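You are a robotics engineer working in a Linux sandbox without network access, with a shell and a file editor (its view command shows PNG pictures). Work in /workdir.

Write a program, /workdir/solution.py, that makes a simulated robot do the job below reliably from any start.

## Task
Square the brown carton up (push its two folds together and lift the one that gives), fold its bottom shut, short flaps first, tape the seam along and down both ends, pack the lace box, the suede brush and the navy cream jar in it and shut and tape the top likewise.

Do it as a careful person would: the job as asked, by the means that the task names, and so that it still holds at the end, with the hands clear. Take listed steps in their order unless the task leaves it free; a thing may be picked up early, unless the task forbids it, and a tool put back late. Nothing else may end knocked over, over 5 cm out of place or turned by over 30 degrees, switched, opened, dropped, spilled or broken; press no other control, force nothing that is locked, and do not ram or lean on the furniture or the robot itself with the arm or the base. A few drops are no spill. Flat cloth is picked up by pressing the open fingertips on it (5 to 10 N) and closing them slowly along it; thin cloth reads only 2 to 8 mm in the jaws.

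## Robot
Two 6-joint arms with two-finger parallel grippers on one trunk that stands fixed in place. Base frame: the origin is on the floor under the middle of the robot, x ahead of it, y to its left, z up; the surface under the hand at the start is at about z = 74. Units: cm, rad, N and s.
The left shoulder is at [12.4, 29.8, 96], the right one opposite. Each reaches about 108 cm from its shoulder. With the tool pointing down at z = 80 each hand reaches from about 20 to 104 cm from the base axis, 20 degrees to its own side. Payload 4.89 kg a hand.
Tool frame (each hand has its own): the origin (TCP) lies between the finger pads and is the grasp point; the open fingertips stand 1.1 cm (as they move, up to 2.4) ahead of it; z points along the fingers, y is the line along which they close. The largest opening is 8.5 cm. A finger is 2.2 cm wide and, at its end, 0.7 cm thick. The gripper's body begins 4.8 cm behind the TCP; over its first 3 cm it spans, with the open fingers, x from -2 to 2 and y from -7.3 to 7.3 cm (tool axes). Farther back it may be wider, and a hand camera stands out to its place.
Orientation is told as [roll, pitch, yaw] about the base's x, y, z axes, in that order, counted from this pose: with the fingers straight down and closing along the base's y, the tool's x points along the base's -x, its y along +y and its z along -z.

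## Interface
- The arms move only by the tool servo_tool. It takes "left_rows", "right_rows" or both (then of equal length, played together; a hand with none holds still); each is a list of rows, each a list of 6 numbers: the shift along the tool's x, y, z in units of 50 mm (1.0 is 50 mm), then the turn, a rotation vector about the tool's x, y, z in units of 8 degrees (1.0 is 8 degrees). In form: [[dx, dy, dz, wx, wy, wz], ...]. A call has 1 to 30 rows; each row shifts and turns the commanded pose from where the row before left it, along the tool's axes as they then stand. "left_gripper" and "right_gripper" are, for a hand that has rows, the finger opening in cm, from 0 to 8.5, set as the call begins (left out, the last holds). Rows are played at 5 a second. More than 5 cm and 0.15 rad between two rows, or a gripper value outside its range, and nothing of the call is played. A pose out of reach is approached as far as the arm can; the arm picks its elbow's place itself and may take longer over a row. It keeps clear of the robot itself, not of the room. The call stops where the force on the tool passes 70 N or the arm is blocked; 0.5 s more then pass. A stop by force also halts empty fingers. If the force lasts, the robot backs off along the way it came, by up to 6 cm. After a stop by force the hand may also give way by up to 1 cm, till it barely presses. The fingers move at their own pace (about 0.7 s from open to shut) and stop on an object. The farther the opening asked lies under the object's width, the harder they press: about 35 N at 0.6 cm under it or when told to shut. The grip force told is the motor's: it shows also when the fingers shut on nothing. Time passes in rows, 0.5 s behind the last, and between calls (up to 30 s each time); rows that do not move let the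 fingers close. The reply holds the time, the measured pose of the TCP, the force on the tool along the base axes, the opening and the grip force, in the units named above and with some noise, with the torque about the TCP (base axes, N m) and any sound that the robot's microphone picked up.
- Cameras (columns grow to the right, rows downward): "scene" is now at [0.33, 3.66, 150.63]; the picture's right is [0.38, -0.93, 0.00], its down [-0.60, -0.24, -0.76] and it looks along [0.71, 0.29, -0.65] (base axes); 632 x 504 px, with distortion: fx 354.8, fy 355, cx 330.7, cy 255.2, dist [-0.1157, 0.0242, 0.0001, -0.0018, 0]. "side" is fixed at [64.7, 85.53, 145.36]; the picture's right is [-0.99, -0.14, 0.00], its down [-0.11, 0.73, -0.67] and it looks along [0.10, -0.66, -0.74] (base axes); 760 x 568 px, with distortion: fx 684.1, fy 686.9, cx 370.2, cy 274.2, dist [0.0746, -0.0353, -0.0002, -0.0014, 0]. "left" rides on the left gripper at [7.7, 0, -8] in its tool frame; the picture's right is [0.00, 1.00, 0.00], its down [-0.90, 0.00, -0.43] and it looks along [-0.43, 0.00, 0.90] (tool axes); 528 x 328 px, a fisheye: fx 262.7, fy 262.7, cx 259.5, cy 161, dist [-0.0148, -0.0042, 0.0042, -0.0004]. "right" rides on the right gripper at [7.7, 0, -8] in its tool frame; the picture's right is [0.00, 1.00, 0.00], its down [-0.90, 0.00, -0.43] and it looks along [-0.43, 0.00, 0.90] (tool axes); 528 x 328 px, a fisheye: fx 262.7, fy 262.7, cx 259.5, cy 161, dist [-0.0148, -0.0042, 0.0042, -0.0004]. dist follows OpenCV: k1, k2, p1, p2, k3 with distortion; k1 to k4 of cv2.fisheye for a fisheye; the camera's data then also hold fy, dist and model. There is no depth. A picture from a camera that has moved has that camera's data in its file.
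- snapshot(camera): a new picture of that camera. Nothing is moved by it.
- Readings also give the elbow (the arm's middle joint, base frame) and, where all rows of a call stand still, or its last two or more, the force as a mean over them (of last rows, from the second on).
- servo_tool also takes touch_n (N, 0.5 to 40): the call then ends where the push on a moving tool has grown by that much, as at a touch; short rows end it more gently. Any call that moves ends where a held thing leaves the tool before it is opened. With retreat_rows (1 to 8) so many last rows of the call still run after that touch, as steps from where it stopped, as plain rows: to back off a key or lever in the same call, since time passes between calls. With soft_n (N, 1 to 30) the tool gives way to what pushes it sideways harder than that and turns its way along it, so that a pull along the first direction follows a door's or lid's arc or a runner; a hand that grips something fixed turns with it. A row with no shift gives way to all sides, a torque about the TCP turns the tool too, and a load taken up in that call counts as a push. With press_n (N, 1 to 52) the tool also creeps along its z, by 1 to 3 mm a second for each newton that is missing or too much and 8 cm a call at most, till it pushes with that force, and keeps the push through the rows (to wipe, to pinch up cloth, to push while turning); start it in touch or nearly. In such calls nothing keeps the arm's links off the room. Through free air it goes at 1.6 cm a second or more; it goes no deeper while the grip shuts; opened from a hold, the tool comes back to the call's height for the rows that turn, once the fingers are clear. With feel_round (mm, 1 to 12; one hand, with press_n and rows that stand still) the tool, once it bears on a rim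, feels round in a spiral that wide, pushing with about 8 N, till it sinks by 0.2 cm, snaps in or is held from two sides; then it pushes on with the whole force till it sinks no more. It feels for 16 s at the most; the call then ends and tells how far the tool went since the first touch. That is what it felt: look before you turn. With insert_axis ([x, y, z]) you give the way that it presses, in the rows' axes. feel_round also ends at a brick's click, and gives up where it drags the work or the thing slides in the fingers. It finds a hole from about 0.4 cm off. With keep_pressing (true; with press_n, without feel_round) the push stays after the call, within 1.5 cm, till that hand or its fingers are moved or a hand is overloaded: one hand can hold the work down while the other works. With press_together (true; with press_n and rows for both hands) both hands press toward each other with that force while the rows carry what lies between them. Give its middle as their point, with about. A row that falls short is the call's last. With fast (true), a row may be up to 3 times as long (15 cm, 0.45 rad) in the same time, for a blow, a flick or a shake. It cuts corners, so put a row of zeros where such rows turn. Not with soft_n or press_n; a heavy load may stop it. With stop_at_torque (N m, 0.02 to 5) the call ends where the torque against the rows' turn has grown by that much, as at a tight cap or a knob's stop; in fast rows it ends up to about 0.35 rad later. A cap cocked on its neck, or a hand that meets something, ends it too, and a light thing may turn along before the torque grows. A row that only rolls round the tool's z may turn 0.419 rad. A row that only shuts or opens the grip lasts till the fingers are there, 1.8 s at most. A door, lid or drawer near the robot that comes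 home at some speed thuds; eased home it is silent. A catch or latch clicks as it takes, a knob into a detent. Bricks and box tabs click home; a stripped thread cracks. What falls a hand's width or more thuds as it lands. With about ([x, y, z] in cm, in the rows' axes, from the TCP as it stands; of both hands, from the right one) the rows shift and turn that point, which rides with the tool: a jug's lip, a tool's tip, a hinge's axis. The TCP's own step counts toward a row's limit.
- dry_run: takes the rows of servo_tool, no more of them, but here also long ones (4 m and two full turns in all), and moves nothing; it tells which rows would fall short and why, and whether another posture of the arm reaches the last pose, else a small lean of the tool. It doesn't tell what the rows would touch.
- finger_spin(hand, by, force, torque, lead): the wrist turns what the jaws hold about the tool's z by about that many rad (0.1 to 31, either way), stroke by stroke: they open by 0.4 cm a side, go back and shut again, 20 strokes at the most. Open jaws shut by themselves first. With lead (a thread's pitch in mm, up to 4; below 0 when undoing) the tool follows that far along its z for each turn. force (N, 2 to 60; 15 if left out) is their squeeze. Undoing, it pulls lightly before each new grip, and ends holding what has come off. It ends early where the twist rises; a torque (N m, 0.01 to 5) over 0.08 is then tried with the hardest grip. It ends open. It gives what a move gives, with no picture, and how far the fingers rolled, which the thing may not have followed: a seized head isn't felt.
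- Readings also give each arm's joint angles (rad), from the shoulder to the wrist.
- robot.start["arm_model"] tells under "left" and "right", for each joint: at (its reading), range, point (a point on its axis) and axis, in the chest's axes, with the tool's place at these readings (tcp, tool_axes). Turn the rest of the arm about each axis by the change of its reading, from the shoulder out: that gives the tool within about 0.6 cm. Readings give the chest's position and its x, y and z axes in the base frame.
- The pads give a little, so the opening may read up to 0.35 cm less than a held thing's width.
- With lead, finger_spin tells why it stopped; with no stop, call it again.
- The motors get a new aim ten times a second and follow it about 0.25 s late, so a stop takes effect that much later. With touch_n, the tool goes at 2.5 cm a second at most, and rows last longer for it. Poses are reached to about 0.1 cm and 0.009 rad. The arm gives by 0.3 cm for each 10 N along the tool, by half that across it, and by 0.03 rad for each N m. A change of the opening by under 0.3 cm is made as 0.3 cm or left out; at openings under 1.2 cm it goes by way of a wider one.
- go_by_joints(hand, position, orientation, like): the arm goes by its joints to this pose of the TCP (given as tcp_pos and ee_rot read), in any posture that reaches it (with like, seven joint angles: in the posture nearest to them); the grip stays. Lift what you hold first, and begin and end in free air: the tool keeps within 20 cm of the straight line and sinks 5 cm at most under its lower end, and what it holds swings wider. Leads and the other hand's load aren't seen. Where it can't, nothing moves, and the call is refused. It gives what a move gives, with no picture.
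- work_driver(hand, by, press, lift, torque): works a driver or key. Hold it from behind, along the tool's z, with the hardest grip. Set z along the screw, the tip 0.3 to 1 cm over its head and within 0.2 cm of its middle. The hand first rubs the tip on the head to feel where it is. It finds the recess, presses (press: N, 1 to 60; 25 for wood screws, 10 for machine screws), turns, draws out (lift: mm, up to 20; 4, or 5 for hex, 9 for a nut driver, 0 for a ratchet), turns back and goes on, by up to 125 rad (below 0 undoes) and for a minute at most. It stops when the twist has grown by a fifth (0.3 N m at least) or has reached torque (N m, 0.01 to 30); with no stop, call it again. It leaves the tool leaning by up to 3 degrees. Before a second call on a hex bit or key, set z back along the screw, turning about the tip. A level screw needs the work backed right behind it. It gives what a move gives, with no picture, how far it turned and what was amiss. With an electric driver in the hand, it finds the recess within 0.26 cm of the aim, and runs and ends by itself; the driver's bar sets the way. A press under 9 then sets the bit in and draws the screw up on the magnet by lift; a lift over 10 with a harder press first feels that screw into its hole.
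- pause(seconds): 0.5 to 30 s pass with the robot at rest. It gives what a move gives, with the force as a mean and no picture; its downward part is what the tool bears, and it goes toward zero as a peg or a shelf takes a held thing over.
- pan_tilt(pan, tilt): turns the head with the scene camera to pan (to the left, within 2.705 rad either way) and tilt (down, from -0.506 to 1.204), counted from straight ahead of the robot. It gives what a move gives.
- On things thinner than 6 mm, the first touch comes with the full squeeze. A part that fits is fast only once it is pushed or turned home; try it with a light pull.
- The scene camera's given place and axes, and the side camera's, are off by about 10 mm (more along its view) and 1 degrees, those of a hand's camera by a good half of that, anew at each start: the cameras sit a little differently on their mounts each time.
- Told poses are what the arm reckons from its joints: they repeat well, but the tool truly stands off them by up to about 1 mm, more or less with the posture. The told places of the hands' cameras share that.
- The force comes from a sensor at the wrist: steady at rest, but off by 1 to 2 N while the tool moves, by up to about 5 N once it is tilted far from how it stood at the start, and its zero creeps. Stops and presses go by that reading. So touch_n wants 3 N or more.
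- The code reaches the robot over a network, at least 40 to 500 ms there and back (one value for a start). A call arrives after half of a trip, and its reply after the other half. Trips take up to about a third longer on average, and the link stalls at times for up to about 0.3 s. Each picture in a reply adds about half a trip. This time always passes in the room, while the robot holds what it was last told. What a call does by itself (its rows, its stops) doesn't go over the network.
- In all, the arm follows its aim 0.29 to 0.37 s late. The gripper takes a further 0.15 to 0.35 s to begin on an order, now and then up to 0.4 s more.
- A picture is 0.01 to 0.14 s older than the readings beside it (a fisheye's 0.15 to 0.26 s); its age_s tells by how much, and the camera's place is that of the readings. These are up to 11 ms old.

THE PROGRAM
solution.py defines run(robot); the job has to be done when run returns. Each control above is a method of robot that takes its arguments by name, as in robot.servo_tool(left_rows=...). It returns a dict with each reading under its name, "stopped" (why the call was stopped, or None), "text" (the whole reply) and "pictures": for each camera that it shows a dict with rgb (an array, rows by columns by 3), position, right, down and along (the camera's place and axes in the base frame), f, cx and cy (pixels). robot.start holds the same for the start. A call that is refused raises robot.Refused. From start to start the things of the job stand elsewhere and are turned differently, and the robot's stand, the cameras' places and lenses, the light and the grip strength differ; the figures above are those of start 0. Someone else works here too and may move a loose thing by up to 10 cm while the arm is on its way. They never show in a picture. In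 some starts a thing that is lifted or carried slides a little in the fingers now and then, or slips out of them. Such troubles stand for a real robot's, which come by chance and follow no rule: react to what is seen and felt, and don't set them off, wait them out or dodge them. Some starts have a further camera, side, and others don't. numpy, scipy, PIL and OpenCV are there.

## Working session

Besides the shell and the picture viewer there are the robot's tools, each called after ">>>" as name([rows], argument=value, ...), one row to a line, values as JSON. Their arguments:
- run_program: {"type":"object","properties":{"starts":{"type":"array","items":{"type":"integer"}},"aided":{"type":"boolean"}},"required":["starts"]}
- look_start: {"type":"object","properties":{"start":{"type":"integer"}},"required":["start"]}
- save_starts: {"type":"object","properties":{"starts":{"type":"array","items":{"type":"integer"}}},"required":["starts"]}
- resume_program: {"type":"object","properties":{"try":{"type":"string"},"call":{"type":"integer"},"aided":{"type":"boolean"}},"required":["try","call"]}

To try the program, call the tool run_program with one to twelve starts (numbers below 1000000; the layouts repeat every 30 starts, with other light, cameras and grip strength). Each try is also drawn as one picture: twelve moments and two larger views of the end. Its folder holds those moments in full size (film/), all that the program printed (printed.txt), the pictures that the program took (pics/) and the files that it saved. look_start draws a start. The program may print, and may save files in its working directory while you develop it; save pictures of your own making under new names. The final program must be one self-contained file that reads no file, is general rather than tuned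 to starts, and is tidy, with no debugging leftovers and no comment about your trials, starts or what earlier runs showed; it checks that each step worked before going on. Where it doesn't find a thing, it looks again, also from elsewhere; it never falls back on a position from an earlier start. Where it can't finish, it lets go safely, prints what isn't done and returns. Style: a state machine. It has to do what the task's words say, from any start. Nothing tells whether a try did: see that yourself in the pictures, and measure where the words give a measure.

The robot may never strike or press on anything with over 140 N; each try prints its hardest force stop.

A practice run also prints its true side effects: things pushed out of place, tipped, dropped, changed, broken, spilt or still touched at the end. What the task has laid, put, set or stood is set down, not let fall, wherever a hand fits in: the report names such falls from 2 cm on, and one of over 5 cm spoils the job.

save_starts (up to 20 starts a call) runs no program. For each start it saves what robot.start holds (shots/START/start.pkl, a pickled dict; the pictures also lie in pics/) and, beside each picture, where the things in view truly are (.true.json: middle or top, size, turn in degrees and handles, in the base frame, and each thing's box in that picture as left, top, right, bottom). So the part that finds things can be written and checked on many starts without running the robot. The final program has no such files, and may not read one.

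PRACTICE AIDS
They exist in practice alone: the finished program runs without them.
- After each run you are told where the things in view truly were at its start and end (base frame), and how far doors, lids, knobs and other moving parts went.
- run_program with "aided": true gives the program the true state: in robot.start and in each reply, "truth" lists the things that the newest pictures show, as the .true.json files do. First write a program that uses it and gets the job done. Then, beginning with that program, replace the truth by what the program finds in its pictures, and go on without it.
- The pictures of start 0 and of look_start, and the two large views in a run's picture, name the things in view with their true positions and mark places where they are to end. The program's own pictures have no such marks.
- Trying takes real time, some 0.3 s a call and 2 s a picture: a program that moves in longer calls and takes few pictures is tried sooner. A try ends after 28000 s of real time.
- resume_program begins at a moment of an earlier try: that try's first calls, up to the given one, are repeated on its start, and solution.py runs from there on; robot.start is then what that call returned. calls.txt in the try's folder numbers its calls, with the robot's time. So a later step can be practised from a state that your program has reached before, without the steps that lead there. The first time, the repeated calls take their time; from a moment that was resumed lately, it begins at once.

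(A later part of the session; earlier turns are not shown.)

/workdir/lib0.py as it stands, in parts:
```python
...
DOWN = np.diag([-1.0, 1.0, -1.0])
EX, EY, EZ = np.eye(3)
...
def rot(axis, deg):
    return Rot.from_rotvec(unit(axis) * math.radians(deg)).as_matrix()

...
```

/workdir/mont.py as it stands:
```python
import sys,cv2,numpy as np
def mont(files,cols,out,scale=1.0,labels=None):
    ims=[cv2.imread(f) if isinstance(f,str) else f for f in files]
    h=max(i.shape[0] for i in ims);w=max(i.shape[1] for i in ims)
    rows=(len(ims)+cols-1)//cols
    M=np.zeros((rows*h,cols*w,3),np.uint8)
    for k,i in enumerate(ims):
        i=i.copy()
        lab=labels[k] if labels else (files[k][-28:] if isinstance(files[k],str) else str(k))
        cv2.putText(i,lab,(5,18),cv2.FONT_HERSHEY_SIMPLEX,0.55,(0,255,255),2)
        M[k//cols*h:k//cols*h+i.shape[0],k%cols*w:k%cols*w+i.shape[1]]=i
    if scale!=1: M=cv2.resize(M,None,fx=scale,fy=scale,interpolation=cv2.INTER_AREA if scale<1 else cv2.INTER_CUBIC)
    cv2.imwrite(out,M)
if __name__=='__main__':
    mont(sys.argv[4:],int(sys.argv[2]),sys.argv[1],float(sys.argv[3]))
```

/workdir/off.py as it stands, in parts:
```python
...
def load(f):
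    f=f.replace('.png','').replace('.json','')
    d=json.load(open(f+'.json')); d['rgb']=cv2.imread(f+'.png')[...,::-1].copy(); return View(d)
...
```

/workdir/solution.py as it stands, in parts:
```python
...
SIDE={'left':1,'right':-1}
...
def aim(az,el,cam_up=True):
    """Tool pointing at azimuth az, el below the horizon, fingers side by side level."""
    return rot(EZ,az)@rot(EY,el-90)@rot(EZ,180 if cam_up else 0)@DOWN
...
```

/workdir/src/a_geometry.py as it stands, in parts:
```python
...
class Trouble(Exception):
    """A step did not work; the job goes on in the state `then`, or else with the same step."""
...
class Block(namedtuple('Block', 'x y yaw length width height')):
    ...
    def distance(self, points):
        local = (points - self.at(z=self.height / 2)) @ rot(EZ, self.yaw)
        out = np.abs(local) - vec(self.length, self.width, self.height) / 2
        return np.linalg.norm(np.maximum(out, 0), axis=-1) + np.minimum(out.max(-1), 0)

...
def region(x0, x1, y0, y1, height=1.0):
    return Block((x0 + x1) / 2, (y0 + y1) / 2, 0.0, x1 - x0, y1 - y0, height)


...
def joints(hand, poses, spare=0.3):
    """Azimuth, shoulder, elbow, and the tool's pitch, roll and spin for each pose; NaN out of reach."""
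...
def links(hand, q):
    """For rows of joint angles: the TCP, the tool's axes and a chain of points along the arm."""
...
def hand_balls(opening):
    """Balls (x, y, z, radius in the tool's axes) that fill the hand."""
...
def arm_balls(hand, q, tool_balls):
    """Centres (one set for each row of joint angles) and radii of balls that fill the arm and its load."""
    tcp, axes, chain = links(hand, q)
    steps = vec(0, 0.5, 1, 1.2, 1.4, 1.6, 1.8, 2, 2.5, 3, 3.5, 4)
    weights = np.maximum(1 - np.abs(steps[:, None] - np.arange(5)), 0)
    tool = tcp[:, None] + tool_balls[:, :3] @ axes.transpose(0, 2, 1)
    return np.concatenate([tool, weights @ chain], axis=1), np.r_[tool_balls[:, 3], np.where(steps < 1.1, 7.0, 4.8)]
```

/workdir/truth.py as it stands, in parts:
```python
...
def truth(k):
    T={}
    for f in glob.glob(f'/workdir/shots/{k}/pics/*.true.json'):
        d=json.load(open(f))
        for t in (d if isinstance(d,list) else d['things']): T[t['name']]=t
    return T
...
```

```bash
cd /workdir && cat > src/b_robot.py <<'EOF'


# ---------------------------------------------------------------- robot

class Rig:
    """The robot's controls in terms of poses, and travel that keeps clear of known things."""

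    def __init__(self, robot, obstacles):
        self.robot = robot
        self.obstacles = obstacles
        self.reply = robot.start
        self.aim = {hand: self.pose(hand) for hand in SIDE}
        self.load = dict.fromkeys(SIDE)
        self.heard = set()

    def pose(self, hand):
        turn = Rotation.from_euler('xyz', self.reply[hand + '_ee_rot']).as_matrix()
        return np.array(self.reply[hand + '_tcp_pos'], float), turn @ DOWN

    def force(self, hand):
        return np.array(self.reply[hand + '_contact_force'], float)

    def opening(self, hand):
        return self.reply[hand + '_opening']

    def sync(self, *hands):
        """Counts further moves from where the hands are."""
        for hand in hands:
            self.aim[hand] = self.pose(hand)

    def play(self, paths, grip=None, **options):
        """Runs the hands through lists of poses. Tells whether a touch that was asked for ended it."""
        count = max(map(len, paths.values()))
        for first in range(0, count, 30):
            call = {hand + '_gripper': float(opening) for hand, opening in (grip or {}).items()}
            for hand, path in paths.items():
                rows = call[hand + '_rows'] = []
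                for index in range(first, min(count, first + 30)):
                    (p, axes), goal = self.aim[hand], path[min(index, len(path) - 1)]
                    turn = Rotation.from_matrix(axes.T @ goal[1]).as_rotvec(degrees=True)
                    rows.append(np.r_[axes.T @ (goal[0] - p) / 5, turn / 8].tolist())
                    self.aim[hand] = goal
            try:
                self.reply = self.robot.servo_tool(**call, **options)
            except self.robot.Refused as refusal:
                self.sync(*paths)
                raise Trouble(f'a move was refused: {refusal}')
            text, stop = self.reply['text'], self.reply['stopped']
            self.heard.update(line for line in text.split('\n') if 'heard' in line)
            if stop or 'as far as the arm can' in text:
                self.sync(*paths)
                if stop and 'touch_n' in options:
                    return True
                raise Trouble(f'a move ended early: {stop or "out of reach"}')
        return False

    def move(self, left=None, right=None, step=4.0, turn=7.5, rest=0, grip=None, **options):
        """Takes each hand along straight lines through one pose or a list of them, both in step."""
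        goals = {hand: [self.aim[hand]] + (goal if isinstance(goal, list) else [goal])
                 for hand, goal in (('left', left), ('right', right)) if goal is not None}
        paths = {hand: [] for hand in goals}
        for leg in range(1, max(map(len, goals.values()))):
            legs = {}
            for hand, way in goals.items():
                (p0, r0), (p1, r1) = (way[min(index, len(way) - 1)] for index in (leg - 1, leg))
                legs[hand] = p0, r0, p1 - p0, Rotation.from_matrix(r1 @ r0.T).as_rotvec()
            rows = max(1, *(math.ceil(max(np.linalg.norm(shift) / step, np.linalg.norm(np.degrees(spin)) / turn))
                            for _, _, shift, spin in legs.values()))
            for hand, (p0, r0, shift, spin) in legs.items():
                paths[hand] += [(p0 + shift * part, cv2.Rodrigues(spin * part)[0] @ r0)
                                for part in np.arange(1, rows + 1) / rows]
        return self.play({hand: path + path[-1:] * rest for hand, path in paths.items()}, grip, **options)

    def grip(self, hand, opening):
        self.play({hand: [self.aim[hand]]}, {hand: opening})

    def feel(self, hand):
        """The force on a hand at rest."""
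        self.play({hand: [self.aim[hand]] * 3})
        return self.force(hand)

    def balls(self, hand, opening=None):
        balls = hand_balls(self.opening(hand) if opening is None else opening)
        return balls if self.load[hand] is None else np.vstack([balls, self.load[hand]])

    def clearance(self, hand, q, balls, blocks=None):
        """For each row of joint angles, how far the arm stays off the blocks (or else off everything known)."""
        centres, radii = arm_balls(hand, q, balls)
        gaps = [block.distance(centres) for block in (self.obstacles() if blocks is None else blocks)]
        if blocks is None:
            other = 'left' if hand == 'right' else 'right'
            theirs, sizes = arm_balls(other, joints(other, [self.aim[other]], None), self.balls(other))
            apart = np.linalg.norm(centres[:, :, None] - theirs[0], axis=-1) - sizes
            gaps += [centres[..., 2] - TABLE, apart.min(-1) - 1]
        return (np.min(gaps, axis=0) - radii).min(-1)

    def route(self, hand, goal, balls):
        """Rows of joint angles along a short, clear way to the goal."""
        start, end = joints(hand, [self.aim[hand]], None)[0], joints(hand, [goal], 0)[0]
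        if np.isnan(end).any():
            raise Trouble(f'the {hand} hand cannot reach {goal[0].round()}')
        ends = self.clearance(hand, np.array([start, end]), balls)
        weight = vec(70, 70, 50, 25, 25, 25)

        def lengths(way):
            return np.r_[0, np.cumsum(np.linalg.norm(np.diff(way, axis=0) * weight, axis=1) + 1e-6)]

        raised = [vec(0, -lift, fold, 0, 0, 0) for lift, fold in ((0.08, 0), (0.18, 0), (0.3, 0.1), (0.45, 0.45))]
        detours = np.random.default_rng(0).normal((0, -0.3, 0.3, 0, 0, 0), (0.35, 0.2, 0.3, 0.2, 0.2, 0.5), (60, 6))
        ways = [[start, end]] + [[start, start + a, end + b, end] for a in raised for b in raised]
        ways += [[start, start + raised[0], (start + end) / 2 + d, end + raised[0], end] for d in detours]
        best, best_margin = None, -1.0
        for way in sorted(map(np.array, ways), key=lambda way: lengths(way)[-1]):
            if way[:, 2].min() < min(0.3, start[2], end[2]) or way[:, 2].max() > 2.7 or np.abs(way[:, 5]).max() > 3.06:
                continue
            marks = lengths(way)
            gone = np.linspace(0, marks[-1], int(marks[-1] / 1.5) + 2)
            q = np.column_stack([np.interp(gone, marks, column) for column in way.T])
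            wanted = np.minimum(3.0, np.minimum(ends[0] + 0.15 * gone, ends[1] + 0.15 * gone[::-1]) - 0.3)
            margin = (self.clearance(hand, q, balls) - wanted).min()
            if margin > best_margin:
                best, best_margin = q, margin
            if margin >= 0:
                break
        if best is None:
            raise Trouble(f'the {hand} hand finds no clear way to {goal[0].round()}')
        return best

    def travel(self, hand, goal, opening=None):
        """Takes a hand through free air to the goal."""
        self.sync(hand)
        widest = max(self.opening(hand), opening or 0)
        tcp, axes, _ = links(hand, self.route(hand, goal, self.balls(hand, widest)))
        step = 4.5 if self.load[hand] is None else 3.0
        turns = Rotation.from_matrix(axes[1:] @ axes[:-1].transpose(0, 2, 1)).magnitude()
        effort = np.r_[0, np.cumsum(np.maximum(np.linalg.norm(np.diff(tcp, axis=0), axis=1) / step, turns / 0.14))]
        keep = [0]
        for index in range(1, len(effort) - 1):
            if effort[index + 1] - effort[keep[-1]] > 1:
                keep.append(index)
        path = [(tcp[index], axes[index]) for index in keep[1:]] + [goal]
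        self.move(**{hand: path}, step=4.8, turn=8.3, rest=1, grip=None if opening is None else {hand: opening})
        self.sync(hand)

    def picture(self, hand):
        return View(self.robot.snapshot(camera=hand)['pictures'][hand], hand, self.pose(hand), self.opening(hand))


CAMERA_AT = vec(7.7, 0, -8)
CAMERA_AXES = rot(EY, -25.5) @ rot(EZ, 90)


def viewpoint(target, distance, slant, bearing, spin):
    """The pose from which the hand's camera sees the target clear of the fingers.

    The camera stands off by `slant` from the vertical toward `bearing`; at spin 0 it is on the robot's side.
    """
    lean = rot(rot(EZ, bearing) @ EY, slant)
    axes = lean @ rot(EZ, spin) @ DOWN @ rot(EY, 35)
    return target + distance * lean @ EZ - axes @ CAMERA_AT, axes
EOF
cat > src/c_vision.py <<'EOF'


class View:
    def __init__(self, picture, hand, tool, opening):
        self.rgb = np.asarray(picture['rgb'])
EOF
cat > src/dev.py <<'EOF'

# ================= dev hooks
import builtins, pickle, os
_LOG = open('log.txt', 'w')
def print(*a):
    builtins.print(*a, file=_LOG); _LOG.flush()
np.set_printoptions(precision=2, suppress=True, linewidth=200)
SHOTS=[]
class Spy:
    def __init__(s, robot): s.r=robot; s.start=robot.start; s.Refused=robot.Refused; s.n=0; s.last=robot.start; s.truth={}
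    def __getattr__(s, name):
        f=getattr(s.r,name)
        def call(**kw):
            rep=f(**kw); s.n+=1
            tr=rep.get('truth')
            if tr:
                if isinstance(tr, dict): tr = tr.get('things', tr)
                for t in tr: s.truth[t['name']]=t
            if name=='snapshot':
                h=kw['camera']; p=dict(rep['pictures'][h]); p['rgb']=cv2.imencode('.png',np.asarray(p['rgb']))[1]
                SHOTS.append(dict(pic=p,hand=h,n=s.n,truth=tr,**({'p':s.last[h+'_tcp_pos'],'rot':s.last[h+'_ee_rot'],'o':s.last[h+'_opening']} if h in SIDE else {})))
                pickle.dump(SHOTS,open('shots.pkl','wb'))
            else: s.last=rep
            return rep
        return call
EOF
cat > old/s1.py <<'EOF'
def run(robot):
    robot=Spy(robot)
    world=[region(48,140,-80,90,14),region(93,140,-80,90,32)]
    rig=Rig(robot,lambda: world)
    park={h:(vec(46,SIDE[h]*42,106),DOWN) for h in SIDE}
    rig.travel('right',(vec(46,-25,106),DOWN))
    for t,d,sl,be,sp in (((76,34),42,20,180,0),((80,48),38,10,180,-90),((80,22),38,8,180,-165),((84,8),34,15,170,100)):
        rig.travel('left',viewpoint(vec(*t,TABLE),d,sl,be,sp)); rig.picture('left')
    rig.travel('left',(vec(46,50,106),DOWN))
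    for t,d,sl,be,sp in (((78,16),40,25,215,20),((78,16),38,15,230,-120),((78,20),38,20,240,110)):
        rig.travel('right',viewpoint(vec(*t,TABLE),d,sl,be,sp)); rig.picture('right')
    print(robot.n,robot.last['clock'])
EOF
cat > /tmp/t.py <<'EOF'
for f in ('a_geometry','b_robot'): exec(open(f'/workdir/src/{f}.py').read())
np.set_printoptions(precision=2,suppress=True,linewidth=160)
print(CAMERA_AXES.T)
for h,L in (('left',(((76,34),42,20,180,0),((80,48),38,10,180,-90),((80,22),38,8,180,-165),((84,8),34,15,170,100))),('right',(((78,16),40,25,215,20),((78,16),38,15,230,-120),((78,20),38,20,240,110)))):
  for t,d,sl,be,sp in L:
    P=viewpoint(vec(*t,TABLE),d,sl,be,sp); cam=P[0]+P[1]@CAMERA_AT; X=(vec(*t,TABLE)-cam)@(P[1]@CAMERA_AXES)
    print(h,P[0],cam,X/X[2],joints(h,[P])[0],joints(h,[P],None)[0])
EOF
python3 /tmp/t.py
```

```text
[[ 0.    1.    0.  ]
 [-0.9   0.   -0.43]
 [-0.43  0.    0.9 ]]
left [ 67.    34.   103.75] [ 61.64  34.   113.47] [0.   0.17 1.  ] [ 0.08  0.43  1.26  0.26  0.02 -0.08] [ 0.08  0.43  1.26  0.26  0.02 -0.08]
left [ 75.31  46.28 100.62] [ 73.4   48.   111.42] [-0.    0.17  1.  ] [ 0.06  0.48  1.51 -0.21  0.6  -1.64] [ 0.06  0.48  1.51 -0.21  0.6  -1.64]
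left [ 74.59  21.56 100.54] [ 74.71  22.   111.63] [0.   0.17 1.  ] [-0.19  0.41  1.79 -0.7   0.28 -2.78] [-0.19  0.41  1.79 -0.7   0.28 -2.78]
left [77.85 10.72 96.09] [ 75.33   9.53 106.84] [-0.    0.17  1.  ] [-0.05  0.58  1.57 -0.42 -0.62  1.86] [-0.05  0.58  1.57 -0.42 -0.62  1.86]
right [ 69.44   9.46 101.01] [ 64.15   6.3  110.25] [0.   0.17 1.  ] [ 0.48  1.01  0.36  0.18  0.13 -0.08] [ 0.48  1.01  0.36  0.18  0.13 -0.08]
right [72.68  9.2  99.67] [ 71.68   8.47 110.71] [0.   0.17 1.  ] [ 0.36  0.65  1.51 -0.76  0.48 -2.63] [ 0.36  0.65  1.51 -0.76  0.48 -2.63]
right [72.76 13.55 99.78] [ 71.5    8.74 109.71] [-0.    0.17  1.  ] [ 0.66  0.97  0.59 -0.12 -0.45  1.2 ] [ 0.66  0.97  0.59 -0.12 -0.45  1.2 ]
```

```bash
cd /workdir && sed -i 's/DOWN @ rot(EY, 35)/DOWN @ rot(EY, 17)/' src/b_robot.py && python3 /tmp/t.py | cut -c1-110 && cat src/a_geometry.py src/b_robot.py src/c_vision.py src/dev.py old/s1.py > solution.py
```

```text
[[ 0.    1.    0.  ]
 [-0.9   0.   -0.43]
 [-0.43  0.    0.9 ]]
left [ 69.74  34.   105.88] [ 61.64  34.   113.47] [ 0.   -0.15  1.  ] [ 0.09  0.31  1.44 -0.05 -0.   -0.09] [
left [ 75.12  42.98 101.67] [ 73.4   48.   111.42] [-0.   -0.15  1.  ] [ 0.11  0.41  1.48 -0.21  0.28 -1.69] [
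left [ 71.28  20.7  101.15] [ 74.71  22.   111.63] [ 0.   -0.15  1.  ] [-0.17  0.33  1.69 -0.41  0.15 -2.73] [
left [77.04 14.02 96.83] [ 75.33   9.53 106.84] [-0.   -0.15  1.  ] [-0.1   0.52  1.51 -0.35 -0.3   1.86] [-0.
right [ 71.93  10.16 103.33] [ 64.15   6.3  110.25] [ 0.   -0.15  1.  ] [ 0.48  0.79  0.78 -0.14  0.09 -0.12] 
right [70.92  6.21 99.86] [ 71.68   8.47 110.71] [ 0.   -0.15  1.  ] [ 0.38  0.57  1.42 -0.48  0.3  -2.54] [ 0
right [ 71.38  16.23 101.51] [ 71.5    8.74 109.71] [-0.   -0.15  1.  ] [ 0.61  0.87  0.72 -0.24 -0.14  1.28] 
```

>>> run_program(starts=[7,13,14,5,22,29,8,20], aided=true)

```text
start 7: the program ran to its end; ended at 48 s after 18 calls; force stops 0; side effects: none; picture: runs/023_start7/film.png
truly, at the start (base frame, cm): brown carton middle [84.6, 35.2, 74.2], turned -93.0 degrees; lace box middle [104.8, 4.1, 75.3], turned -177.0 degrees; brown carton inside top [80.2, 35.4, 82.8], turned -93.0 degrees; suede brush middle [88.3, 0.3, 76.0], turned 3.0 degrees; navy cream jar middle [77.2, 3.2, 76.1], turned -24.0 degrees; brown carton left bottom flap middle [75.8, 39.2, 74.9], turned to 0.0 degrees (shut 90.0, open 0.0); brown carton front bottom flap middle [75.3, 35.7, 74.2], turned to 0.0 degrees (shut 90.0, open 0.0); brown carton left wall middle [84.8, 38.7, 74.9], turned to 2.0 degrees (shut 90.0, open 0.0); brown carton right bottom flap middle [74.5, 15.2, 74.5], turned to -0.0 degrees (shut 90.0, open 0.0); brown carton back bottom flap middle [74.3, 18.8, 75.2], turned to 0.0 degrees (shut 90.0, open 0.0); brown carton back wall middle [83.6, 18.2, 75.2], turned to 178.0 degrees (shut 90.0, open 0.0); brown carton left top flap middle [93.8, 38.2, 74.9], turned to 0.0 degrees (shut 90.0,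 open 0.0)
truly, at the end (base frame, cm): brown carton middle [84.6, 35.2, 74.2], turned -93.0 degrees; lace box middle [104.8, 4.1, 75.3], turned -177.0 degrees; brown carton inside top [80.2, 35.4, 82.8], turned -93.0 degrees; suede brush middle [88.3, 0.3, 76.0], turned 3.0 degrees; navy cream jar middle [77.2, 3.2, 76.1], turned -24.0 degrees; brown carton back bottom flap middle [74.3, 18.8, 75.2], turned to 0.0 degrees (shut 90.0, open 0.0); brown carton back wall middle [83.6, 18.2, 75.2], turned to 178.0 degrees (shut 90.0, open 0.0); brown carton front bottom flap middle [75.3, 35.7, 74.2], turned to 0.0 degrees (shut 90.0, open 0.0); brown carton back top flap middle [93.0, 17.7, 75.2], turned to 0.0 degrees (shut 90.0, open 0.0); brown carton left bottom flap middle [75.8, 39.2, 74.9], turned to 0.0 degrees (shut 90.0, open 0.0); brown carton left wall middle [84.8, 38.7, 74.9], turned to 2.0 degrees (shut 90.0, open 0.0); brown carton front top flap middle [94.0, 34.6, 74.2], turned to 0.0 degrees (shut 90.0, open 0.0); brown carton left top flap middle [93.8, 38.2, 74.9], turned to 0.0 degrees (shut 90.0, open 0.0)
truly, parts that move: brown carton left bottom flap turns from 90 (shut) to 0 (open) degrees: 0 at the start, 0 to 0 on the way, 0 at the end; brown carton front bottom flap turns from 90 (shut) to 0 (open) degrees: 0 at the start, 0 to 0 on the way, 0 at the end; brown carton left wall turns from 90 (shut) to 0 (open) degrees: 2 at the start, 2 to 2 on the way, 2 at the end; brown carton right bottom flap turns from 90 (shut) to 0 (open) degrees: -0 at the start, -0 to -0 on the way, -0 at the end; brown carton back bottom flap turns from 90 (shut) to 0 (open) degrees: 0 at the start, 0 to 0 on the way, 0 at the end; brown carton back wall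 turns from 90 (shut) to 0 (open) degrees: 178 at the start, 178 to 178 on the way, 178 at the end; brown carton left top flap turns from 90 (shut) to 0 (open) degrees: 0 at the start, 0 to 0 on the way, 0 at the end; brown carton front top flap turns from 90 (shut) to 0 (open) degrees: 0 at the start, 0 to 0 on the way, 0 at the end

start 13: the program ran to its end; ended at 45 s after 18 calls; force stops 0; side effects: none; picture: runs/023_start13/film.png
truly, at the start (base frame, cm): brown carton middle [72.3, 44.8, 74.2], turned -90.0 degrees; lace box middle [95.5, 10.6, 75.3], turned -173.0 degrees; brown carton inside top [67.8, 44.8, 82.8], turned -90.0 degrees; suede brush middle [85.9, 10.2, 76.1], turned -99.0 degrees; navy cream jar middle [65.9, 11.1, 76.1], turned -55.0 degrees; brown carton left bottom flap middle [63.3, 48.3, 74.9], turned to 0.0 degrees (shut 90.0, open 0.0); brown carton front bottom flap middle [62.9, 44.8, 74.2], turned to 0.0 degrees (shut 90.0, open 0.0); brown carton left wall middle [72.3, 48.3, 74.9], turned to 2.0 degrees (shut 90.0, open 0.0); brown carton left top flap middle [81.3, 48.3, 74.9], turned to 0.0 degrees (shut 90.0, open 0.0); polishing cloth middle [81.1, -10.9, 76.1], its own corners [[75.2, -3.9, 74.2], [73.0, -13.5, 74.2], [88.2, -11.1, 74.2], [86.5, 0.4, 74.3]], 30% lying open; brown carton back bottom flap middle [62.9, 27.8, 75.2], turned to 0.0 degrees (shut 90.0, open 0.0); brown carton front top flap middle [81.7, 44.8, 74.2], turned to 0.0 degrees (shut 90.0, open 0.0)
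truly, at the end (base frame, cm): brown carton middle [72.3, 44.8, 74.2], turned -90.0 degrees; lace box middle [95.5, 10.6, 75.3], turned -173.0 degrees; brown carton inside top [67.8, 44.8, 82.8], turned -90.0 degrees; suede brush middle [85.9, 10.2, 76.1], turned -99.0 degrees; navy cream jar middle [65.9, 11.1, 76.1], turned -55.0 degrees; brown carton right wall middle [72.3, 24.2, 74.5], turned to 2.0 degrees (shut 90.0, open 0.0); brown carton back wall middle [72.3, 27.8, 75.2], turned to 178.0 degrees (shut 90.0, open 0.0); brown carton right bottom flap middle [63.3, 24.3, 74.5], turned to -0.0 degrees (shut 90.0, open 0.0); brown carton back bottom flap middle [62.9, 27.8, 75.2], turned to 0.0 degrees (shut 90.0, open 0.0); brown carton back top flap middle [81.7, 27.8, 75.2], turned to 0.0 degrees (shut 90.0, open 0.0); brown carton left bottom flap middle [63.3, 48.3, 74.9], turned to 0.0 degrees (shut 90.0, open 0.0); brown carton front bottom flap middle [62.9, 44.8, 74.2], turned to 0.0 degrees (shut 90.0, open 0.0); polishing cloth middle [81.1, -10.9, 76.1], its own corners [[75.2, -3.9, 74.2], [73.0, -13.5, 74.2], [88.2, -11.1, 74.2], [86.5, 0.4, 74.3]], 30% lying open; brown carton left wall middle [72.3, 48.3, 74.9], turned to 2.0 degrees (shut 90.0, open 0.0); brown carton front top flap middle [81.7, 44.8, 74.2], turned to 0.0 degrees (shut 90.0, open 0.0); brown carton left top flap middle [81.3, 48.3, 74.9], turned to 0.0 degrees (shut 90.0, open 0.0)
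truly, parts that move: brown carton left bottom flap turns from 90 (shut) to 0 (open) degrees: 0 at the start, 0 to 0 on the way, 0 at the end; brown carton front bottom flap turns from 90 (shut) to 0 (open) degrees: 0 at the start, 0 to 0 on the way, 0 at the end; brown carton left wall turns from 90 (shut) to 0 (open) degrees: 2 at the start, 2 to 2 on the way, 2 at the end; brown carton left top flap turns from 90 (shut) to 0 (open) degrees: 0 at the start, 0 to 0 on the way, 0 at the end; brown carton back bottom flap turns from 90 (shut) to 0 (open) degrees: 0 at the start, 0 to 0 on the way, 0 at the end; brown carton front top flap turns from 90 (shut) to 0 (open) degrees: 0 at the start, 0 to 0 on the way, 0 at the end; brown carton back wall turns from 90 (shut) to 0 (open) degrees: 178 at the start, 178 to 178 on the way, 178 at the end; brown carton back top flap turns from 90 (shut) to 0 (open) degrees: 0 at the start, 0 to 0 on the way, 0 at the end

start 14: the program ran to its end; ended at 47 s after 18 calls; force stops 0; side effects: none; picture: runs/023_start14/film.png
truly, at the start (base frame, cm): brown carton middle [71.0, 41.3, 74.2], turned -88.0 degrees; lace box middle [93.3, 17.9, 75.3], turned -83.0 degrees; brown carton inside top [66.6, 41.1, 82.8], turned -88.0 degrees; suede brush middle [80.5, 6.8, 76.0], turned 52.0 degrees; navy cream jar middle [64.4, 8.8, 76.1], turned -64.0 degrees; brown carton left bottom flap middle [61.9, 44.5, 74.9], turned to 0.0 degrees (shut 90.0, open 0.0); brown carton front bottom flap middle [61.7, 40.9, 74.2], turned to 0.0 degrees (shut 90.0, open 0.0); brown carton left wall middle [70.9, 44.8, 74.9], turned to 2.0 degrees (shut 90.0, open 0.0); brown carton right bottom flap middle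 [62.8, 20.5, 74.5], turned to -0.0 degrees (shut 90.0, open 0.0); brown carton back bottom flap middle [62.3, 24.0, 75.2], turned to 0.0 degrees (shut 90.0, open 0.0); polishing cloth middle [81.1, -15.9, 76.1], its own corners [[75.2, -8.9, 74.2], [73.0, -18.5, 74.2], [88.2, -16.1, 74.2], [86.5, -4.6, 74.3]], 30% lying open; brown carton back wall middle [71.6, 24.3, 75.2], turned to 178.0 degrees (shut 90.0, open 0.0)
truly, at the end (base frame, cm): brown carton middle [71.0, 41.3, 74.2], turned -88.0 degrees; lace box middle [93.3, 17.9, 75.3], turned -83.0 degrees; brown carton inside top [66.6, 41.1, 82.8], turned -88.0 degrees; suede brush middle [80.5, 6.8, 76.0], turned 52.0 degrees; navy cream jar middle [64.4, 8.8, 76.1], turned -64.0 degrees; brown carton back wall middle [71.6, 24.3, 75.2], turned to 178.0 degrees (shut 90.0, open 0.0); brown carton back bottom flap middle [62.3, 24.0, 75.2], turned to 0.0 degrees (shut 90.0, open 0.0); brown carton back top flap middle [81.0, 24.6, 75.2], turned to 0.0 degrees (shut 90.0, open 0.0); brown carton left bottom flap middle [61.9, 44.5, 74.9], turned to 0.0 degrees (shut 90.0, open 0.0); brown carton front bottom flap middle [61.7, 40.9, 74.2], turned to 0.0 degrees (shut 90.0, open 0.0); brown carton front top flap middle [80.4, 41.6, 74.2], turned to 0.0 degrees (shut 90.0, open 0.0); brown carton left wall middle [70.9, 44.8, 74.9], turned to 2.0 degrees (shut 90.0, open 0.0); brown carton left top flap middle [79.9, 45.1, 74.9], turned to 0.0 degrees (shut 90.0, open 0.0); polishing cloth middle [81.1, -15.9, 76.1], its own corners [[75.2, -8.9, 74.2], [73.0, -18.5, 74.2], [88.2, -16.1, 74.2], [86.5, -4.6, 74.3]], 30% lying open; shiny stud middle [110.3, -3.7, 90.8], turned -90.0 degrees
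truly, parts that move: brown carton left bottom flap turns from 90 (shut) to 0 (open) degrees: 0 at the start, 0 to 0 on the way, 0 at the end; brown carton front bottom flap turns from 90 (shut) to 0 (open) degrees: 0 at the start, 0 to 0 on the way, 0 at the end; brown carton left wall turns from 90 (shut) to 0 (open) degrees: 2 at the start, 2 to 2 on the way, 2 at the end; brown carton right bottom flap turns from 90 (shut) to 0 (open) degrees: -0 at the start, -0 to -0 on the way, -0 at the end; brown carton back bottom flap turns from 90 (shut) to 0 (open) degrees: 0 at the start, 0 to 0 on the way, 0 at the end; brown carton back wall turns from 90 (shut) to 0 (open) degrees: 178 at the start, 178 to 178 on the way, 178 at the end; brown carton back top flap turns from 90 (shut) to 0 (open) degrees: 0 at the start, 0 to 0 on the way, 0 at the end; brown carton front top flap turns from 90 (shut) to 0 (open) degrees: 0 at the start, 0 to 0 on the way, 0 at the end

start 5: the program ran to its end; ended at 44 s after 18 calls; force stops 0; side effects: none; picture: runs/023_start5/film.png
truly, at the start (base frame, cm): brown carton middle [76.7, 35.5, 74.2], turned -62.0 degrees; lace box middle [100.8, 3.9, 75.3], turned 35.0 degrees; brown carton inside top [72.8, 33.4, 82.8], turned -62.0 degrees; suede brush middle [89.1, 6.2, 76.0], turned 18.0 degrees; navy cream jar middle [72.8, -0.7, 76.1], turned -126.0 degrees; brown carton left bottom flap middle [67.1, 34.4, 74.9], turned to 0.0 degrees (shut 90.0, open 0.0); brown carton front bottom flap middle [68.4, 31.1, 74.2], turned to 0.0 degrees (shut 90.0, open 0.0); brown carton left wall middle [75.1, 38.6, 74.9], turned to 2.0 degrees (shut 90.0, open 0.0); brown carton back bottom flap middle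 [76.3, 16.1, 75.2], turned to 0.0 degrees (shut 90.0, open 0.0); brown carton right bottom flap middle [78.3, 13.2, 74.5], turned to -0.0 degrees (shut 90.0, open 0.0); brown carton left top flap middle [83.1, 42.8, 74.9], turned to 0.0 degrees (shut 90.0, open 0.0); polishing cloth middle [86.1, -20.9, 76.1], its own corners [[80.2, -13.9, 74.2], [78.0, -23.5, 74.2], [93.2, -21.1, 74.2], [91.5, -9.6, 74.3]], 30% lying open; brown carton front top flap middle [85.1, 39.9, 74.2], turned to 0.0 degrees (shut 90.0, open 0.0)
truly, at the end (base frame, cm): lace box middle [100.8, 3.9, 75.3], turned 35.0 degrees; brown carton inside top [72.8, 33.4, 82.8], turned -62.0 degrees; suede brush middle [89.1, 6.2, 76.0], turned 18.0 degrees; navy cream jar middle [72.8, -0.7, 76.1], turned -126.0 degrees; brown carton back bottom flap middle [76.3, 16.1, 75.2], turned to 0.0 degrees (shut 90.0, open 0.0); brown carton right bottom flap middle [78.3, 13.2, 74.5], turned to -0.0 degrees (shut 90.0, open 0.0); brown carton back wall middle [84.6, 20.5, 75.2], turned to 178.0 degrees (shut 90.0, open 0.0); brown carton front bottom flap middle [68.4, 31.1, 74.2], turned to 0.0 degrees (shut 90.0, open 0.0); brown carton left bottom flap middle [67.1, 34.4, 74.9], turned to 0.0 degrees (shut 90.0, open 0.0); brown carton left wall middle [75.1, 38.6, 74.9], turned to 2.0 degrees (shut 90.0, open 0.0); brown carton back top flap middle [93.0, 24.8, 75.2], turned to 0.0 degrees (shut 90.0, open 0.0); brown carton right top flap middle [94.2, 21.5, 74.5], turned to -0.0 degrees (shut 90.0, open 0.0); brown carton front top flap middle [85.1, 39.9, 74.2], turned to 0.0 degrees (shut 90.0, open 0.0); brown carton left top flap middle [83.1, 42.8, 74.9], turned to 0.0 degrees (shut 90.0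, open 0.0)
truly, parts that move: brown carton left bottom flap turns from 90 (shut) to 0 (open) degrees: 0 at the start, 0 to 0 on the way, 0 at the end; brown carton front bottom flap turns from 90 (shut) to 0 (open) degrees: 0 at the start, 0 to 0 on the way, 0 at the end; brown carton left wall turns from 90 (shut) to 0 (open) degrees: 2 at the start, 2 to 2 on the way, 2 at the end; brown carton back bottom flap turns from 90 (shut) to 0 (open) degrees: 0 at the start, 0 to 0 on the way, 0 at the end; brown carton right bottom flap turns from 90 (shut) to 0 (open) degrees: -0 at the start, -0 to -0 on the way, -0 at the end; brown carton left top flap turns from 90 (shut) to 0 (open) degrees: 0 at the start, 0 to 0 on the way, 0 at the end; brown carton front top flap turns from 90 (shut) to 0 (open) degrees: 0 at the start, 0 to 0 on the way, 0 at the end; brown carton back wall turns from 90 (shut) to 0 (open) degrees: 178 at the start, 178 to 178 on the way, 178 at the end

start 22: the program ran to its end; ended at 48 s after 18 calls; force stops 0; side effects: none; picture: runs/023_start22/film.png
truly, at the start (base frame, cm): brown carton middle [85.9, 34.9, 74.2], turned -104.0 degrees; lace box middle [78.3, 1.4, 75.3], turned 5.0 degrees; brown carton inside top [81.6, 36.0, 82.8], turned -104.0 degrees; suede brush middle [100.9, 5.3, 76.0], turned 84.0 degrees; navy cream jar middle [69.1, 3.4, 76.1], turned -155.0 degrees; polishing cloth middle [86.1, -20.9, 76.1], its own corners [[80.2, -13.9, 74.2], [78.0, -23.5, 74.2], [93.2, -21.1, 74.2], [91.5, -9.6, 74.3]], 30% lying open; brown carton left bottom flap middle [78.0, 40.6, 74.9], turned to 0.0 degrees (shut 90.0, open 0.0); brown carton front bottom flap middle [76.8, 37.3, 74.2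], turned to 0.0 degrees (shut 90.0, open 0.0); brown carton right bottom flap middle [72.0, 17.3, 74.5], turned to -0.0 degrees (shut 90.0, open 0.0); brown carton right wall middle [80.7, 15.1, 74.5], turned to 2.0 degrees (shut 90.0, open 0.0); brown carton back bottom flap middle [72.5, 20.8, 75.2], turned to 0.0 degrees (shut 90.0, open 0.0); brown cream jar middle [72.4, -48.6, 76.9], turned 0.0 degrees; brown carton back wall middle [81.6, 18.5, 75.2], turned to 178.0 degrees (shut 90.0, open 0.0); black cream jar middle [80.2, -48.6, 76.9], turned 0.0 degrees; brown carton back top flap middle [90.7, 16.1, 75.2], turned to 0.0 degrees (shut 90.0, open 0.0); shiny stud middle [110.4, -20.2, 90.8], turned -90.0 degrees
truly, at the end (base frame, cm): brown carton middle [85.9, 34.9, 74.2], turned -104.0 degrees; lace box middle [78.3, 1.4, 75.3], turned 5.0 degrees; brown carton inside top [81.6, 36.0, 82.8], turned -104.0 degrees; suede brush middle [100.9, 5.3, 76.0], turned 84.0 degrees; navy cream jar middle [69.1, 3.4, 76.1], turned -155.0 degrees; brown carton back bottom flap middle [72.5, 20.8, 75.2], turned to 0.0 degrees (shut 90.0, open 0.0); brown carton right bottom flap middle [72.0, 17.3, 74.5], turned to -0.0 degrees (shut 90.0, open 0.0); brown carton back wall middle [81.6, 18.5, 75.2], turned to 178.0 degrees (shut 90.0, open 0.0); brown carton back top flap middle [90.7, 16.1, 75.2], turned to 0.0 degrees (shut 90.0, open 0.0); brown carton front bottom flap middle [76.8, 37.3, 74.2], turned to 0.0 degrees (shut 90.0, open 0.0); brown carton left bottom flap middle [78.0, 40.6, 74.9], turned to 0.0 degrees (shut 90.0, open 0.0); brown carton left wall middle [86.8, 38.3, 74.9], turned to 2.0 degrees (shut 90.0, open 0.0); brown carton front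 top flap middle [95.0, 32.6, 74.2], turned to 0.0 degrees (shut 90.0, open 0.0); brown carton left top flap middle [95.5, 36.1, 74.9], turned to 0.0 degrees (shut 90.0, open 0.0)
truly, parts that move: brown carton left bottom flap turns from 90 (shut) to 0 (open) degrees: 0 at the start, 0 to 0 on the way, 0 at the end; brown carton front bottom flap turns from 90 (shut) to 0 (open) degrees: 0 at the start, 0 to 0 on the way, 0 at the end; brown carton right bottom flap turns from 90 (shut) to 0 (open) degrees: -0 at the start, -0 to -0 on the way, -0 at the end; brown carton right wall turns from 90 (shut) to 0 (open) degrees: 2 at the start, 2 to 2 on the way, 2 at the end; brown carton back bottom flap turns from 90 (shut) to 0 (open) degrees: 0 at the start, 0 to 0 on the way, 0 at the end; brown carton back wall turns from 90 (shut) to 0 (open) degrees: 178 at the start, 178 to 178 on the way, 178 at the end; brown carton back top flap turns from 90 (shut) to 0 (open) degrees: 0 at the start, 0 to 0 on the way, 0 at the end; brown carton left wall turns from 90 (shut) to 0 (open) degrees: 2 at the start, 2 to 2 on the way, 2 at the end

start 29: the program ran to its end; ended at 43 s after 18 calls; force stops 0; side effects: none; picture: runs/023_start29/film.png
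truly, at the start (base frame, cm): lace box middle [103.0, 2.3, 75.3], turned 100.0 degrees; brown carton inside top [79.8, 29.8, 82.8], turned -113.0 degrees; suede brush middle [94.0, -0.7, 76.1], turned -116.0 degrees; navy cream jar middle [71.5, -1.5, 76.1], turned 98.0 degrees; brown carton right bottom flap middle [67.8, 12.6, 74.5], turned to -0.0 degrees (shut 90.0, open 0.0); brown carton back bottom flap middle [68.7, 16.0, 75.2], turned to 0.0 degrees (shut 90.0, open 0.0); brown carton left bottom flap middle [77.0, 34.8, 74.9], turned to 0.0 degrees (shut 90.0, open 0.0); brown carton back wall middle [77.4, 12.4, 75.2], turned to 178.0 degrees (shut 90.0, open 0.0); brown carton front bottom flap middle [75.3, 31.7, 74.2], turned to 0.0 degrees (shut 90.0, open 0.0); polishing cloth middle [86.1, -20.9, 76.1], its own corners [[80.2, -13.9, 74.2], [78.0, -23.5, 74.2], [93.2, -21.1, 74.2], [91.5, -9.6, 74.3]], 30% lying open; brown carton back top flap middle [86.1, 8.8, 75.2], turned to 0.0 degrees (shut 90.0, open 0.0)
truly, at the end (base frame, cm): lace box middle [103.0, 2.3, 75.3], turned 100.0 degrees; brown carton inside top [79.8, 29.8, 82.8], turned -113.0 degrees; suede brush middle [94.0, -0.7, 76.1], turned -116.0 degrees; navy cream jar middle [71.5, -1.5, 76.1], turned 98.0 degrees; brown carton back bottom flap middle [68.7, 16.0, 75.2], turned to 0.0 degrees (shut 90.0, open 0.0); brown carton back wall middle [77.4, 12.4, 75.2], turned to 178.0 degrees (shut 90.0, open 0.0); brown carton right bottom flap middle [67.8, 12.6, 74.5], turned to -0.0 degrees (shut 90.0, open 0.0); brown carton back top flap middle [86.1, 8.8, 75.2], turned to 0.0 degrees (shut 90.0, open 0.0); brown carton front bottom flap middle [75.3, 31.7, 74.2], turned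 to 0.0 degrees (shut 90.0, open 0.0); brown carton left bottom flap middle [77.0, 34.8, 74.9], turned to 0.0 degrees (shut 90.0, open 0.0); brown carton left wall middle [85.3, 31.3, 74.9], turned to 2.0 degrees (shut 90.0, open 0.0); brown carton front top flap middle [92.6, 24.5, 74.2], turned to 0.0 degrees (shut 90.0, open 0.0); brown carton left top flap middle [93.6, 27.9, 74.9], turned to 0.0 degrees (shut 90.0, open 0.0)
truly, parts that move: brown carton right bottom flap turns from 90 (shut) to 0 (open) degrees: -0 at the start, -0 to -0 on the way, -0 at the end; brown carton back bottom flap turns from 90 (shut) to 0 (open) degrees: 0 at the start, 0 to 0 on the way, 0 at the end; brown carton left bottom flap turns from 90 (shut) to 0 (open) degrees: 0 at the start, 0 to 0 on the way, 0 at the end; brown carton back wall turns from 90 (shut) to 0 (open) degrees: 178 at the start, 178 to 178 on the way, 178 at the end; brown carton front bottom flap turns from 90 (shut) to 0 (open) degrees: 0 at the start, 0 to 0 on the way, 0 at the end; brown carton back top flap turns from 90 (shut) to 0 (open) degrees: 0 at the start, 0 to 0 on the way, 0 at the end; brown carton left wall turns from 90 (shut) to 0 (open) degrees: 2 at the start, 2 to 2 on the way, 2 at the end; brown carton left top flap turns from 90 (shut) to 0 (open) degrees: 0 at the start, 0 to 0 on the way, 0 at the end

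start 8: the program ran to its end; ended at 43 s after 18 calls; force stops 0; side effects: none; picture: runs/023_start8/film.png
truly, at the start (base frame, cm): brown carton middle [82.3, 36.0, 74.2], turned -90.0 degrees; lace box middle [99.9, 2.7, 75.3], turned 168.0 degrees; brown carton inside top [77.9, 36.0, 82.8], turned -90.0 degrees; suede brush middle [80.0, 1.8, 76.0], turned -154.0 degrees; navy cream jar middle [70.7, -2.7, 76.2], turned 80.0 degrees; brown carton left bottom flap middle [73.3, 39.5, 74.9], turned to 0.0 degrees (shut 90.0, open 0.0); brown carton right bottom flap middle [73.3, 15.5, 74.5], turned to -0.0 degrees (shut 90.0, open 0.0); brown carton front bottom flap middle [72.9, 36.0, 74.2], turned to 0.0 degrees (shut 90.0, open 0.0); polishing cloth middle [86.1, -20.9, 76.1], its own corners [[80.2, -13.9, 74.2], [78.0, -23.5, 74.2], [93.2, -21.1, 74.2], [91.5, -9.6, 74.3]], 30% lying open; brown carton back bottom flap middle [72.9, 19.0, 75.2], turned to 0.0 degrees (shut 90.0, open 0.0); brown carton left wall middle [82.3, 39.5, 74.9], turned to 2.0 degrees (shut 90.0, open 0.0)
truly, at the end (base frame, cm): brown carton middle [82.3, 36.0, 74.2], turned -90.0 degrees; lace box middle [99.9, 2.7, 75.3], turned 168.0 degrees; brown carton inside top [77.9, 36.0, 82.8], turned -90.0 degrees; suede brush middle [80.0, 1.8, 76.0], turned -154.0 degrees; navy cream jar middle [70.7, -2.7, 76.2], turned 80.0 degrees; brown carton back bottom flap middle [72.9, 19.0, 75.2], turned to 0.0 degrees (shut 90.0, open 0.0); brown carton right bottom flap middle [73.3, 15.5, 74.5], turned to -0.0 degrees (shut 90.0, open 0.0); brown carton back wall middle [82.3, 19.0, 75.2], turned to 178.0 degrees (shut 90.0, open 0.0); brown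 carton back top flap middle [91.7, 19.0, 75.2], turned to 0.0 degrees (shut 90.0, open 0.0); brown carton front bottom flap middle [72.9, 36.0, 74.2], turned to 0.0 degrees (shut 90.0, open 0.0); brown carton left bottom flap middle [73.3, 39.5, 74.9], turned to 0.0 degrees (shut 90.0, open 0.0); brown carton left wall middle [82.3, 39.5, 74.9], turned to 2.0 degrees (shut 90.0, open 0.0); brown carton front top flap middle [91.7, 36.0, 74.2], turned to 0.0 degrees (shut 90.0, open 0.0); brown carton left top flap middle [91.3, 39.5, 74.9], turned to 0.0 degrees (shut 90.0, open 0.0)
truly, parts that move: brown carton left bottom flap turns from 90 (shut) to 0 (open) degrees: 0 at the start, 0 to 0 on the way, 0 at the end; brown carton right bottom flap turns from 90 (shut) to 0 (open) degrees: -0 at the start, -0 to -0 on the way, -0 at the end; brown carton front bottom flap turns from 90 (shut) to 0 (open) degrees: 0 at the start, 0 to 0 on the way, 0 at the end; brown carton back bottom flap turns from 90 (shut) to 0 (open) degrees: 0 at the start, 0 to 0 on the way, 0 at the end; brown carton left wall turns from 90 (shut) to 0 (open) degrees: 2 at the start, 2 to 2 on the way, 2 at the end; brown carton back wall turns from 90 (shut) to 0 (open) degrees: 178 at the start, 178 to 178 on the way, 178 at the end; brown carton left top flap turns from 90 (shut) to 0 (open) degrees: 0 at the start, 0 to 0 on the way, 0 at the end; brown carton front top flap turns from 90 (shut) to 0 (open) degrees: 0 at the start, 0 to 0 on the way, 0 at the end

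start 20: the program ran to its end; ended at 49 s after 18 calls; force stops 0; side effects: none; picture: runs/023_start20/film.png
truly, at the start (base frame, cm): lace box middle [96.7, -1.6, 75.4], turned 122.0 degrees; brown carton inside top [85.7, 41.2, 82.8], turned -116.0 degrees; suede brush middle [87.9, -1.5, 76.1], turned -98.0 degrees; navy cream jar middle [78.2, 7.7, 76.1], turned -66.0 degrees; brown carton back bottom flap middle [73.8, 28.1, 75.2], turned to 0.0 degrees (shut 90.0, open 0.0); brown carton right bottom flap middle [72.6, 24.8, 74.5], turned to -0.0 degrees (shut 90.0, open 0.0); polishing cloth middle [86.1, -20.9, 76.1], its own corners [[80.2, -13.9, 74.2], [78.0, -23.5, 74.2], [93.2, -21.1, 74.2], [91.5, -9.6, 74.3]], 30% lying open; brown carton front bottom flap middle [81.2, 43.4, 74.2], turned to 0.0 degrees (shut 90.0, open 0.0); brown carton left bottom flap middle [83.1, 46.3, 74.9], turned to 0.0 degrees (shut 90.0, open 0.0)
truly, at the end (base frame, cm): lace box middle [96.7, -1.6, 75.4], turned 122.0 degrees; brown carton inside top [85.7, 41.2, 82.8], turned -116.0 degrees; suede brush middle [87.9, -1.5, 76.1], turned -98.0 degrees; navy cream jar middle [78.2, 7.7, 76.1], turned -66.0 degrees; brown carton right bottom flap middle [72.6, 24.8, 74.5], turned to -0.0 degrees (shut 90.0, open 0.0); brown carton right wall middle [80.6, 20.8, 74.5], turned to 2.0 degrees (shut 90.0, open 0.0); brown carton back bottom flap middle [73.8, 28.1, 75.2], turned to 0.0 degrees (shut 90.0, open 0.0); brown carton back wall middle [82.2, 24.0, 75.2], turned to 178.0 degrees (shut 90.0, open 0.0); brown carton right top flap middle [88.7, 16.9, 74.5], turned to -0.0 degrees (shut 90.0, open 0.0); brown carton back top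 flap middle [90.6, 19.9, 75.2], turned to 0.0 degrees (shut 90.0, open 0.0); brown carton front bottom flap middle [81.2, 43.4, 74.2], turned to 0.0 degrees (shut 90.0, open 0.0); brown carton left bottom flap middle [83.1, 46.3, 74.9], turned to 0.0 degrees (shut 90.0, open 0.0); brown carton left wall middle [91.2, 42.4, 74.9], turned to 2.0 degrees (shut 90.0, open 0.0); brown carton front top flap middle [98.1, 35.1, 74.2], turned to 0.0 degrees (shut 90.0, open 0.0); brown carton left top flap middle [99.3, 38.4, 74.9], turned to 0.0 degrees (shut 90.0, open 0.0)
truly, parts that move: brown carton back bottom flap turns from 90 (shut) to 0 (open) degrees: 0 at the start, 0 to 0 on the way, 0 at the end; brown carton right bottom flap turns from 90 (shut) to 0 (open) degrees: -0 at the start, -0 to -0 on the way, -0 at the end; brown carton front bottom flap turns from 90 (shut) to 0 (open) degrees: 0 at the start, 0 to 0 on the way, 0 at the end; brown carton left bottom flap turns from 90 (shut) to 0 (open) degrees: 0 at the start, 0 to 0 on the way, 0 at the end; brown carton back wall turns from 90 (shut) to 0 (open) degrees: 178 at the start, 178 to 178 on the way, 178 at the end; brown carton right wall turns from 90 (shut) to 0 (open) degrees: 2 at the start, 2 to 2 on the way, 2 at the end; brown carton left wall turns from 90 (shut) to 0 (open) degrees: 2 at the start, 2 to 2 on the way, 2 at the end; brown carton back top flap turns from 90 (shut) to 0 (open) degrees: 0 at the start, 0 to 0 on the way, 0 at the end
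```

```bash
cd /workdir && python3 -c "
import cv2,glob
from mont import mont
fs=sorted(glob.glob('runs/023_start29/pics/*.png')); fs=[f for f in fs if '/000_' not in f]
f2=sorted(glob.glob('runs/023_start8/pics/*.png')); f2=[f for f in f2 if '/000_' not in f]
mont(fs[:6]+f2[2:5],3,'tmp/m1.png',0.85)"
```

```text
(no output)
```

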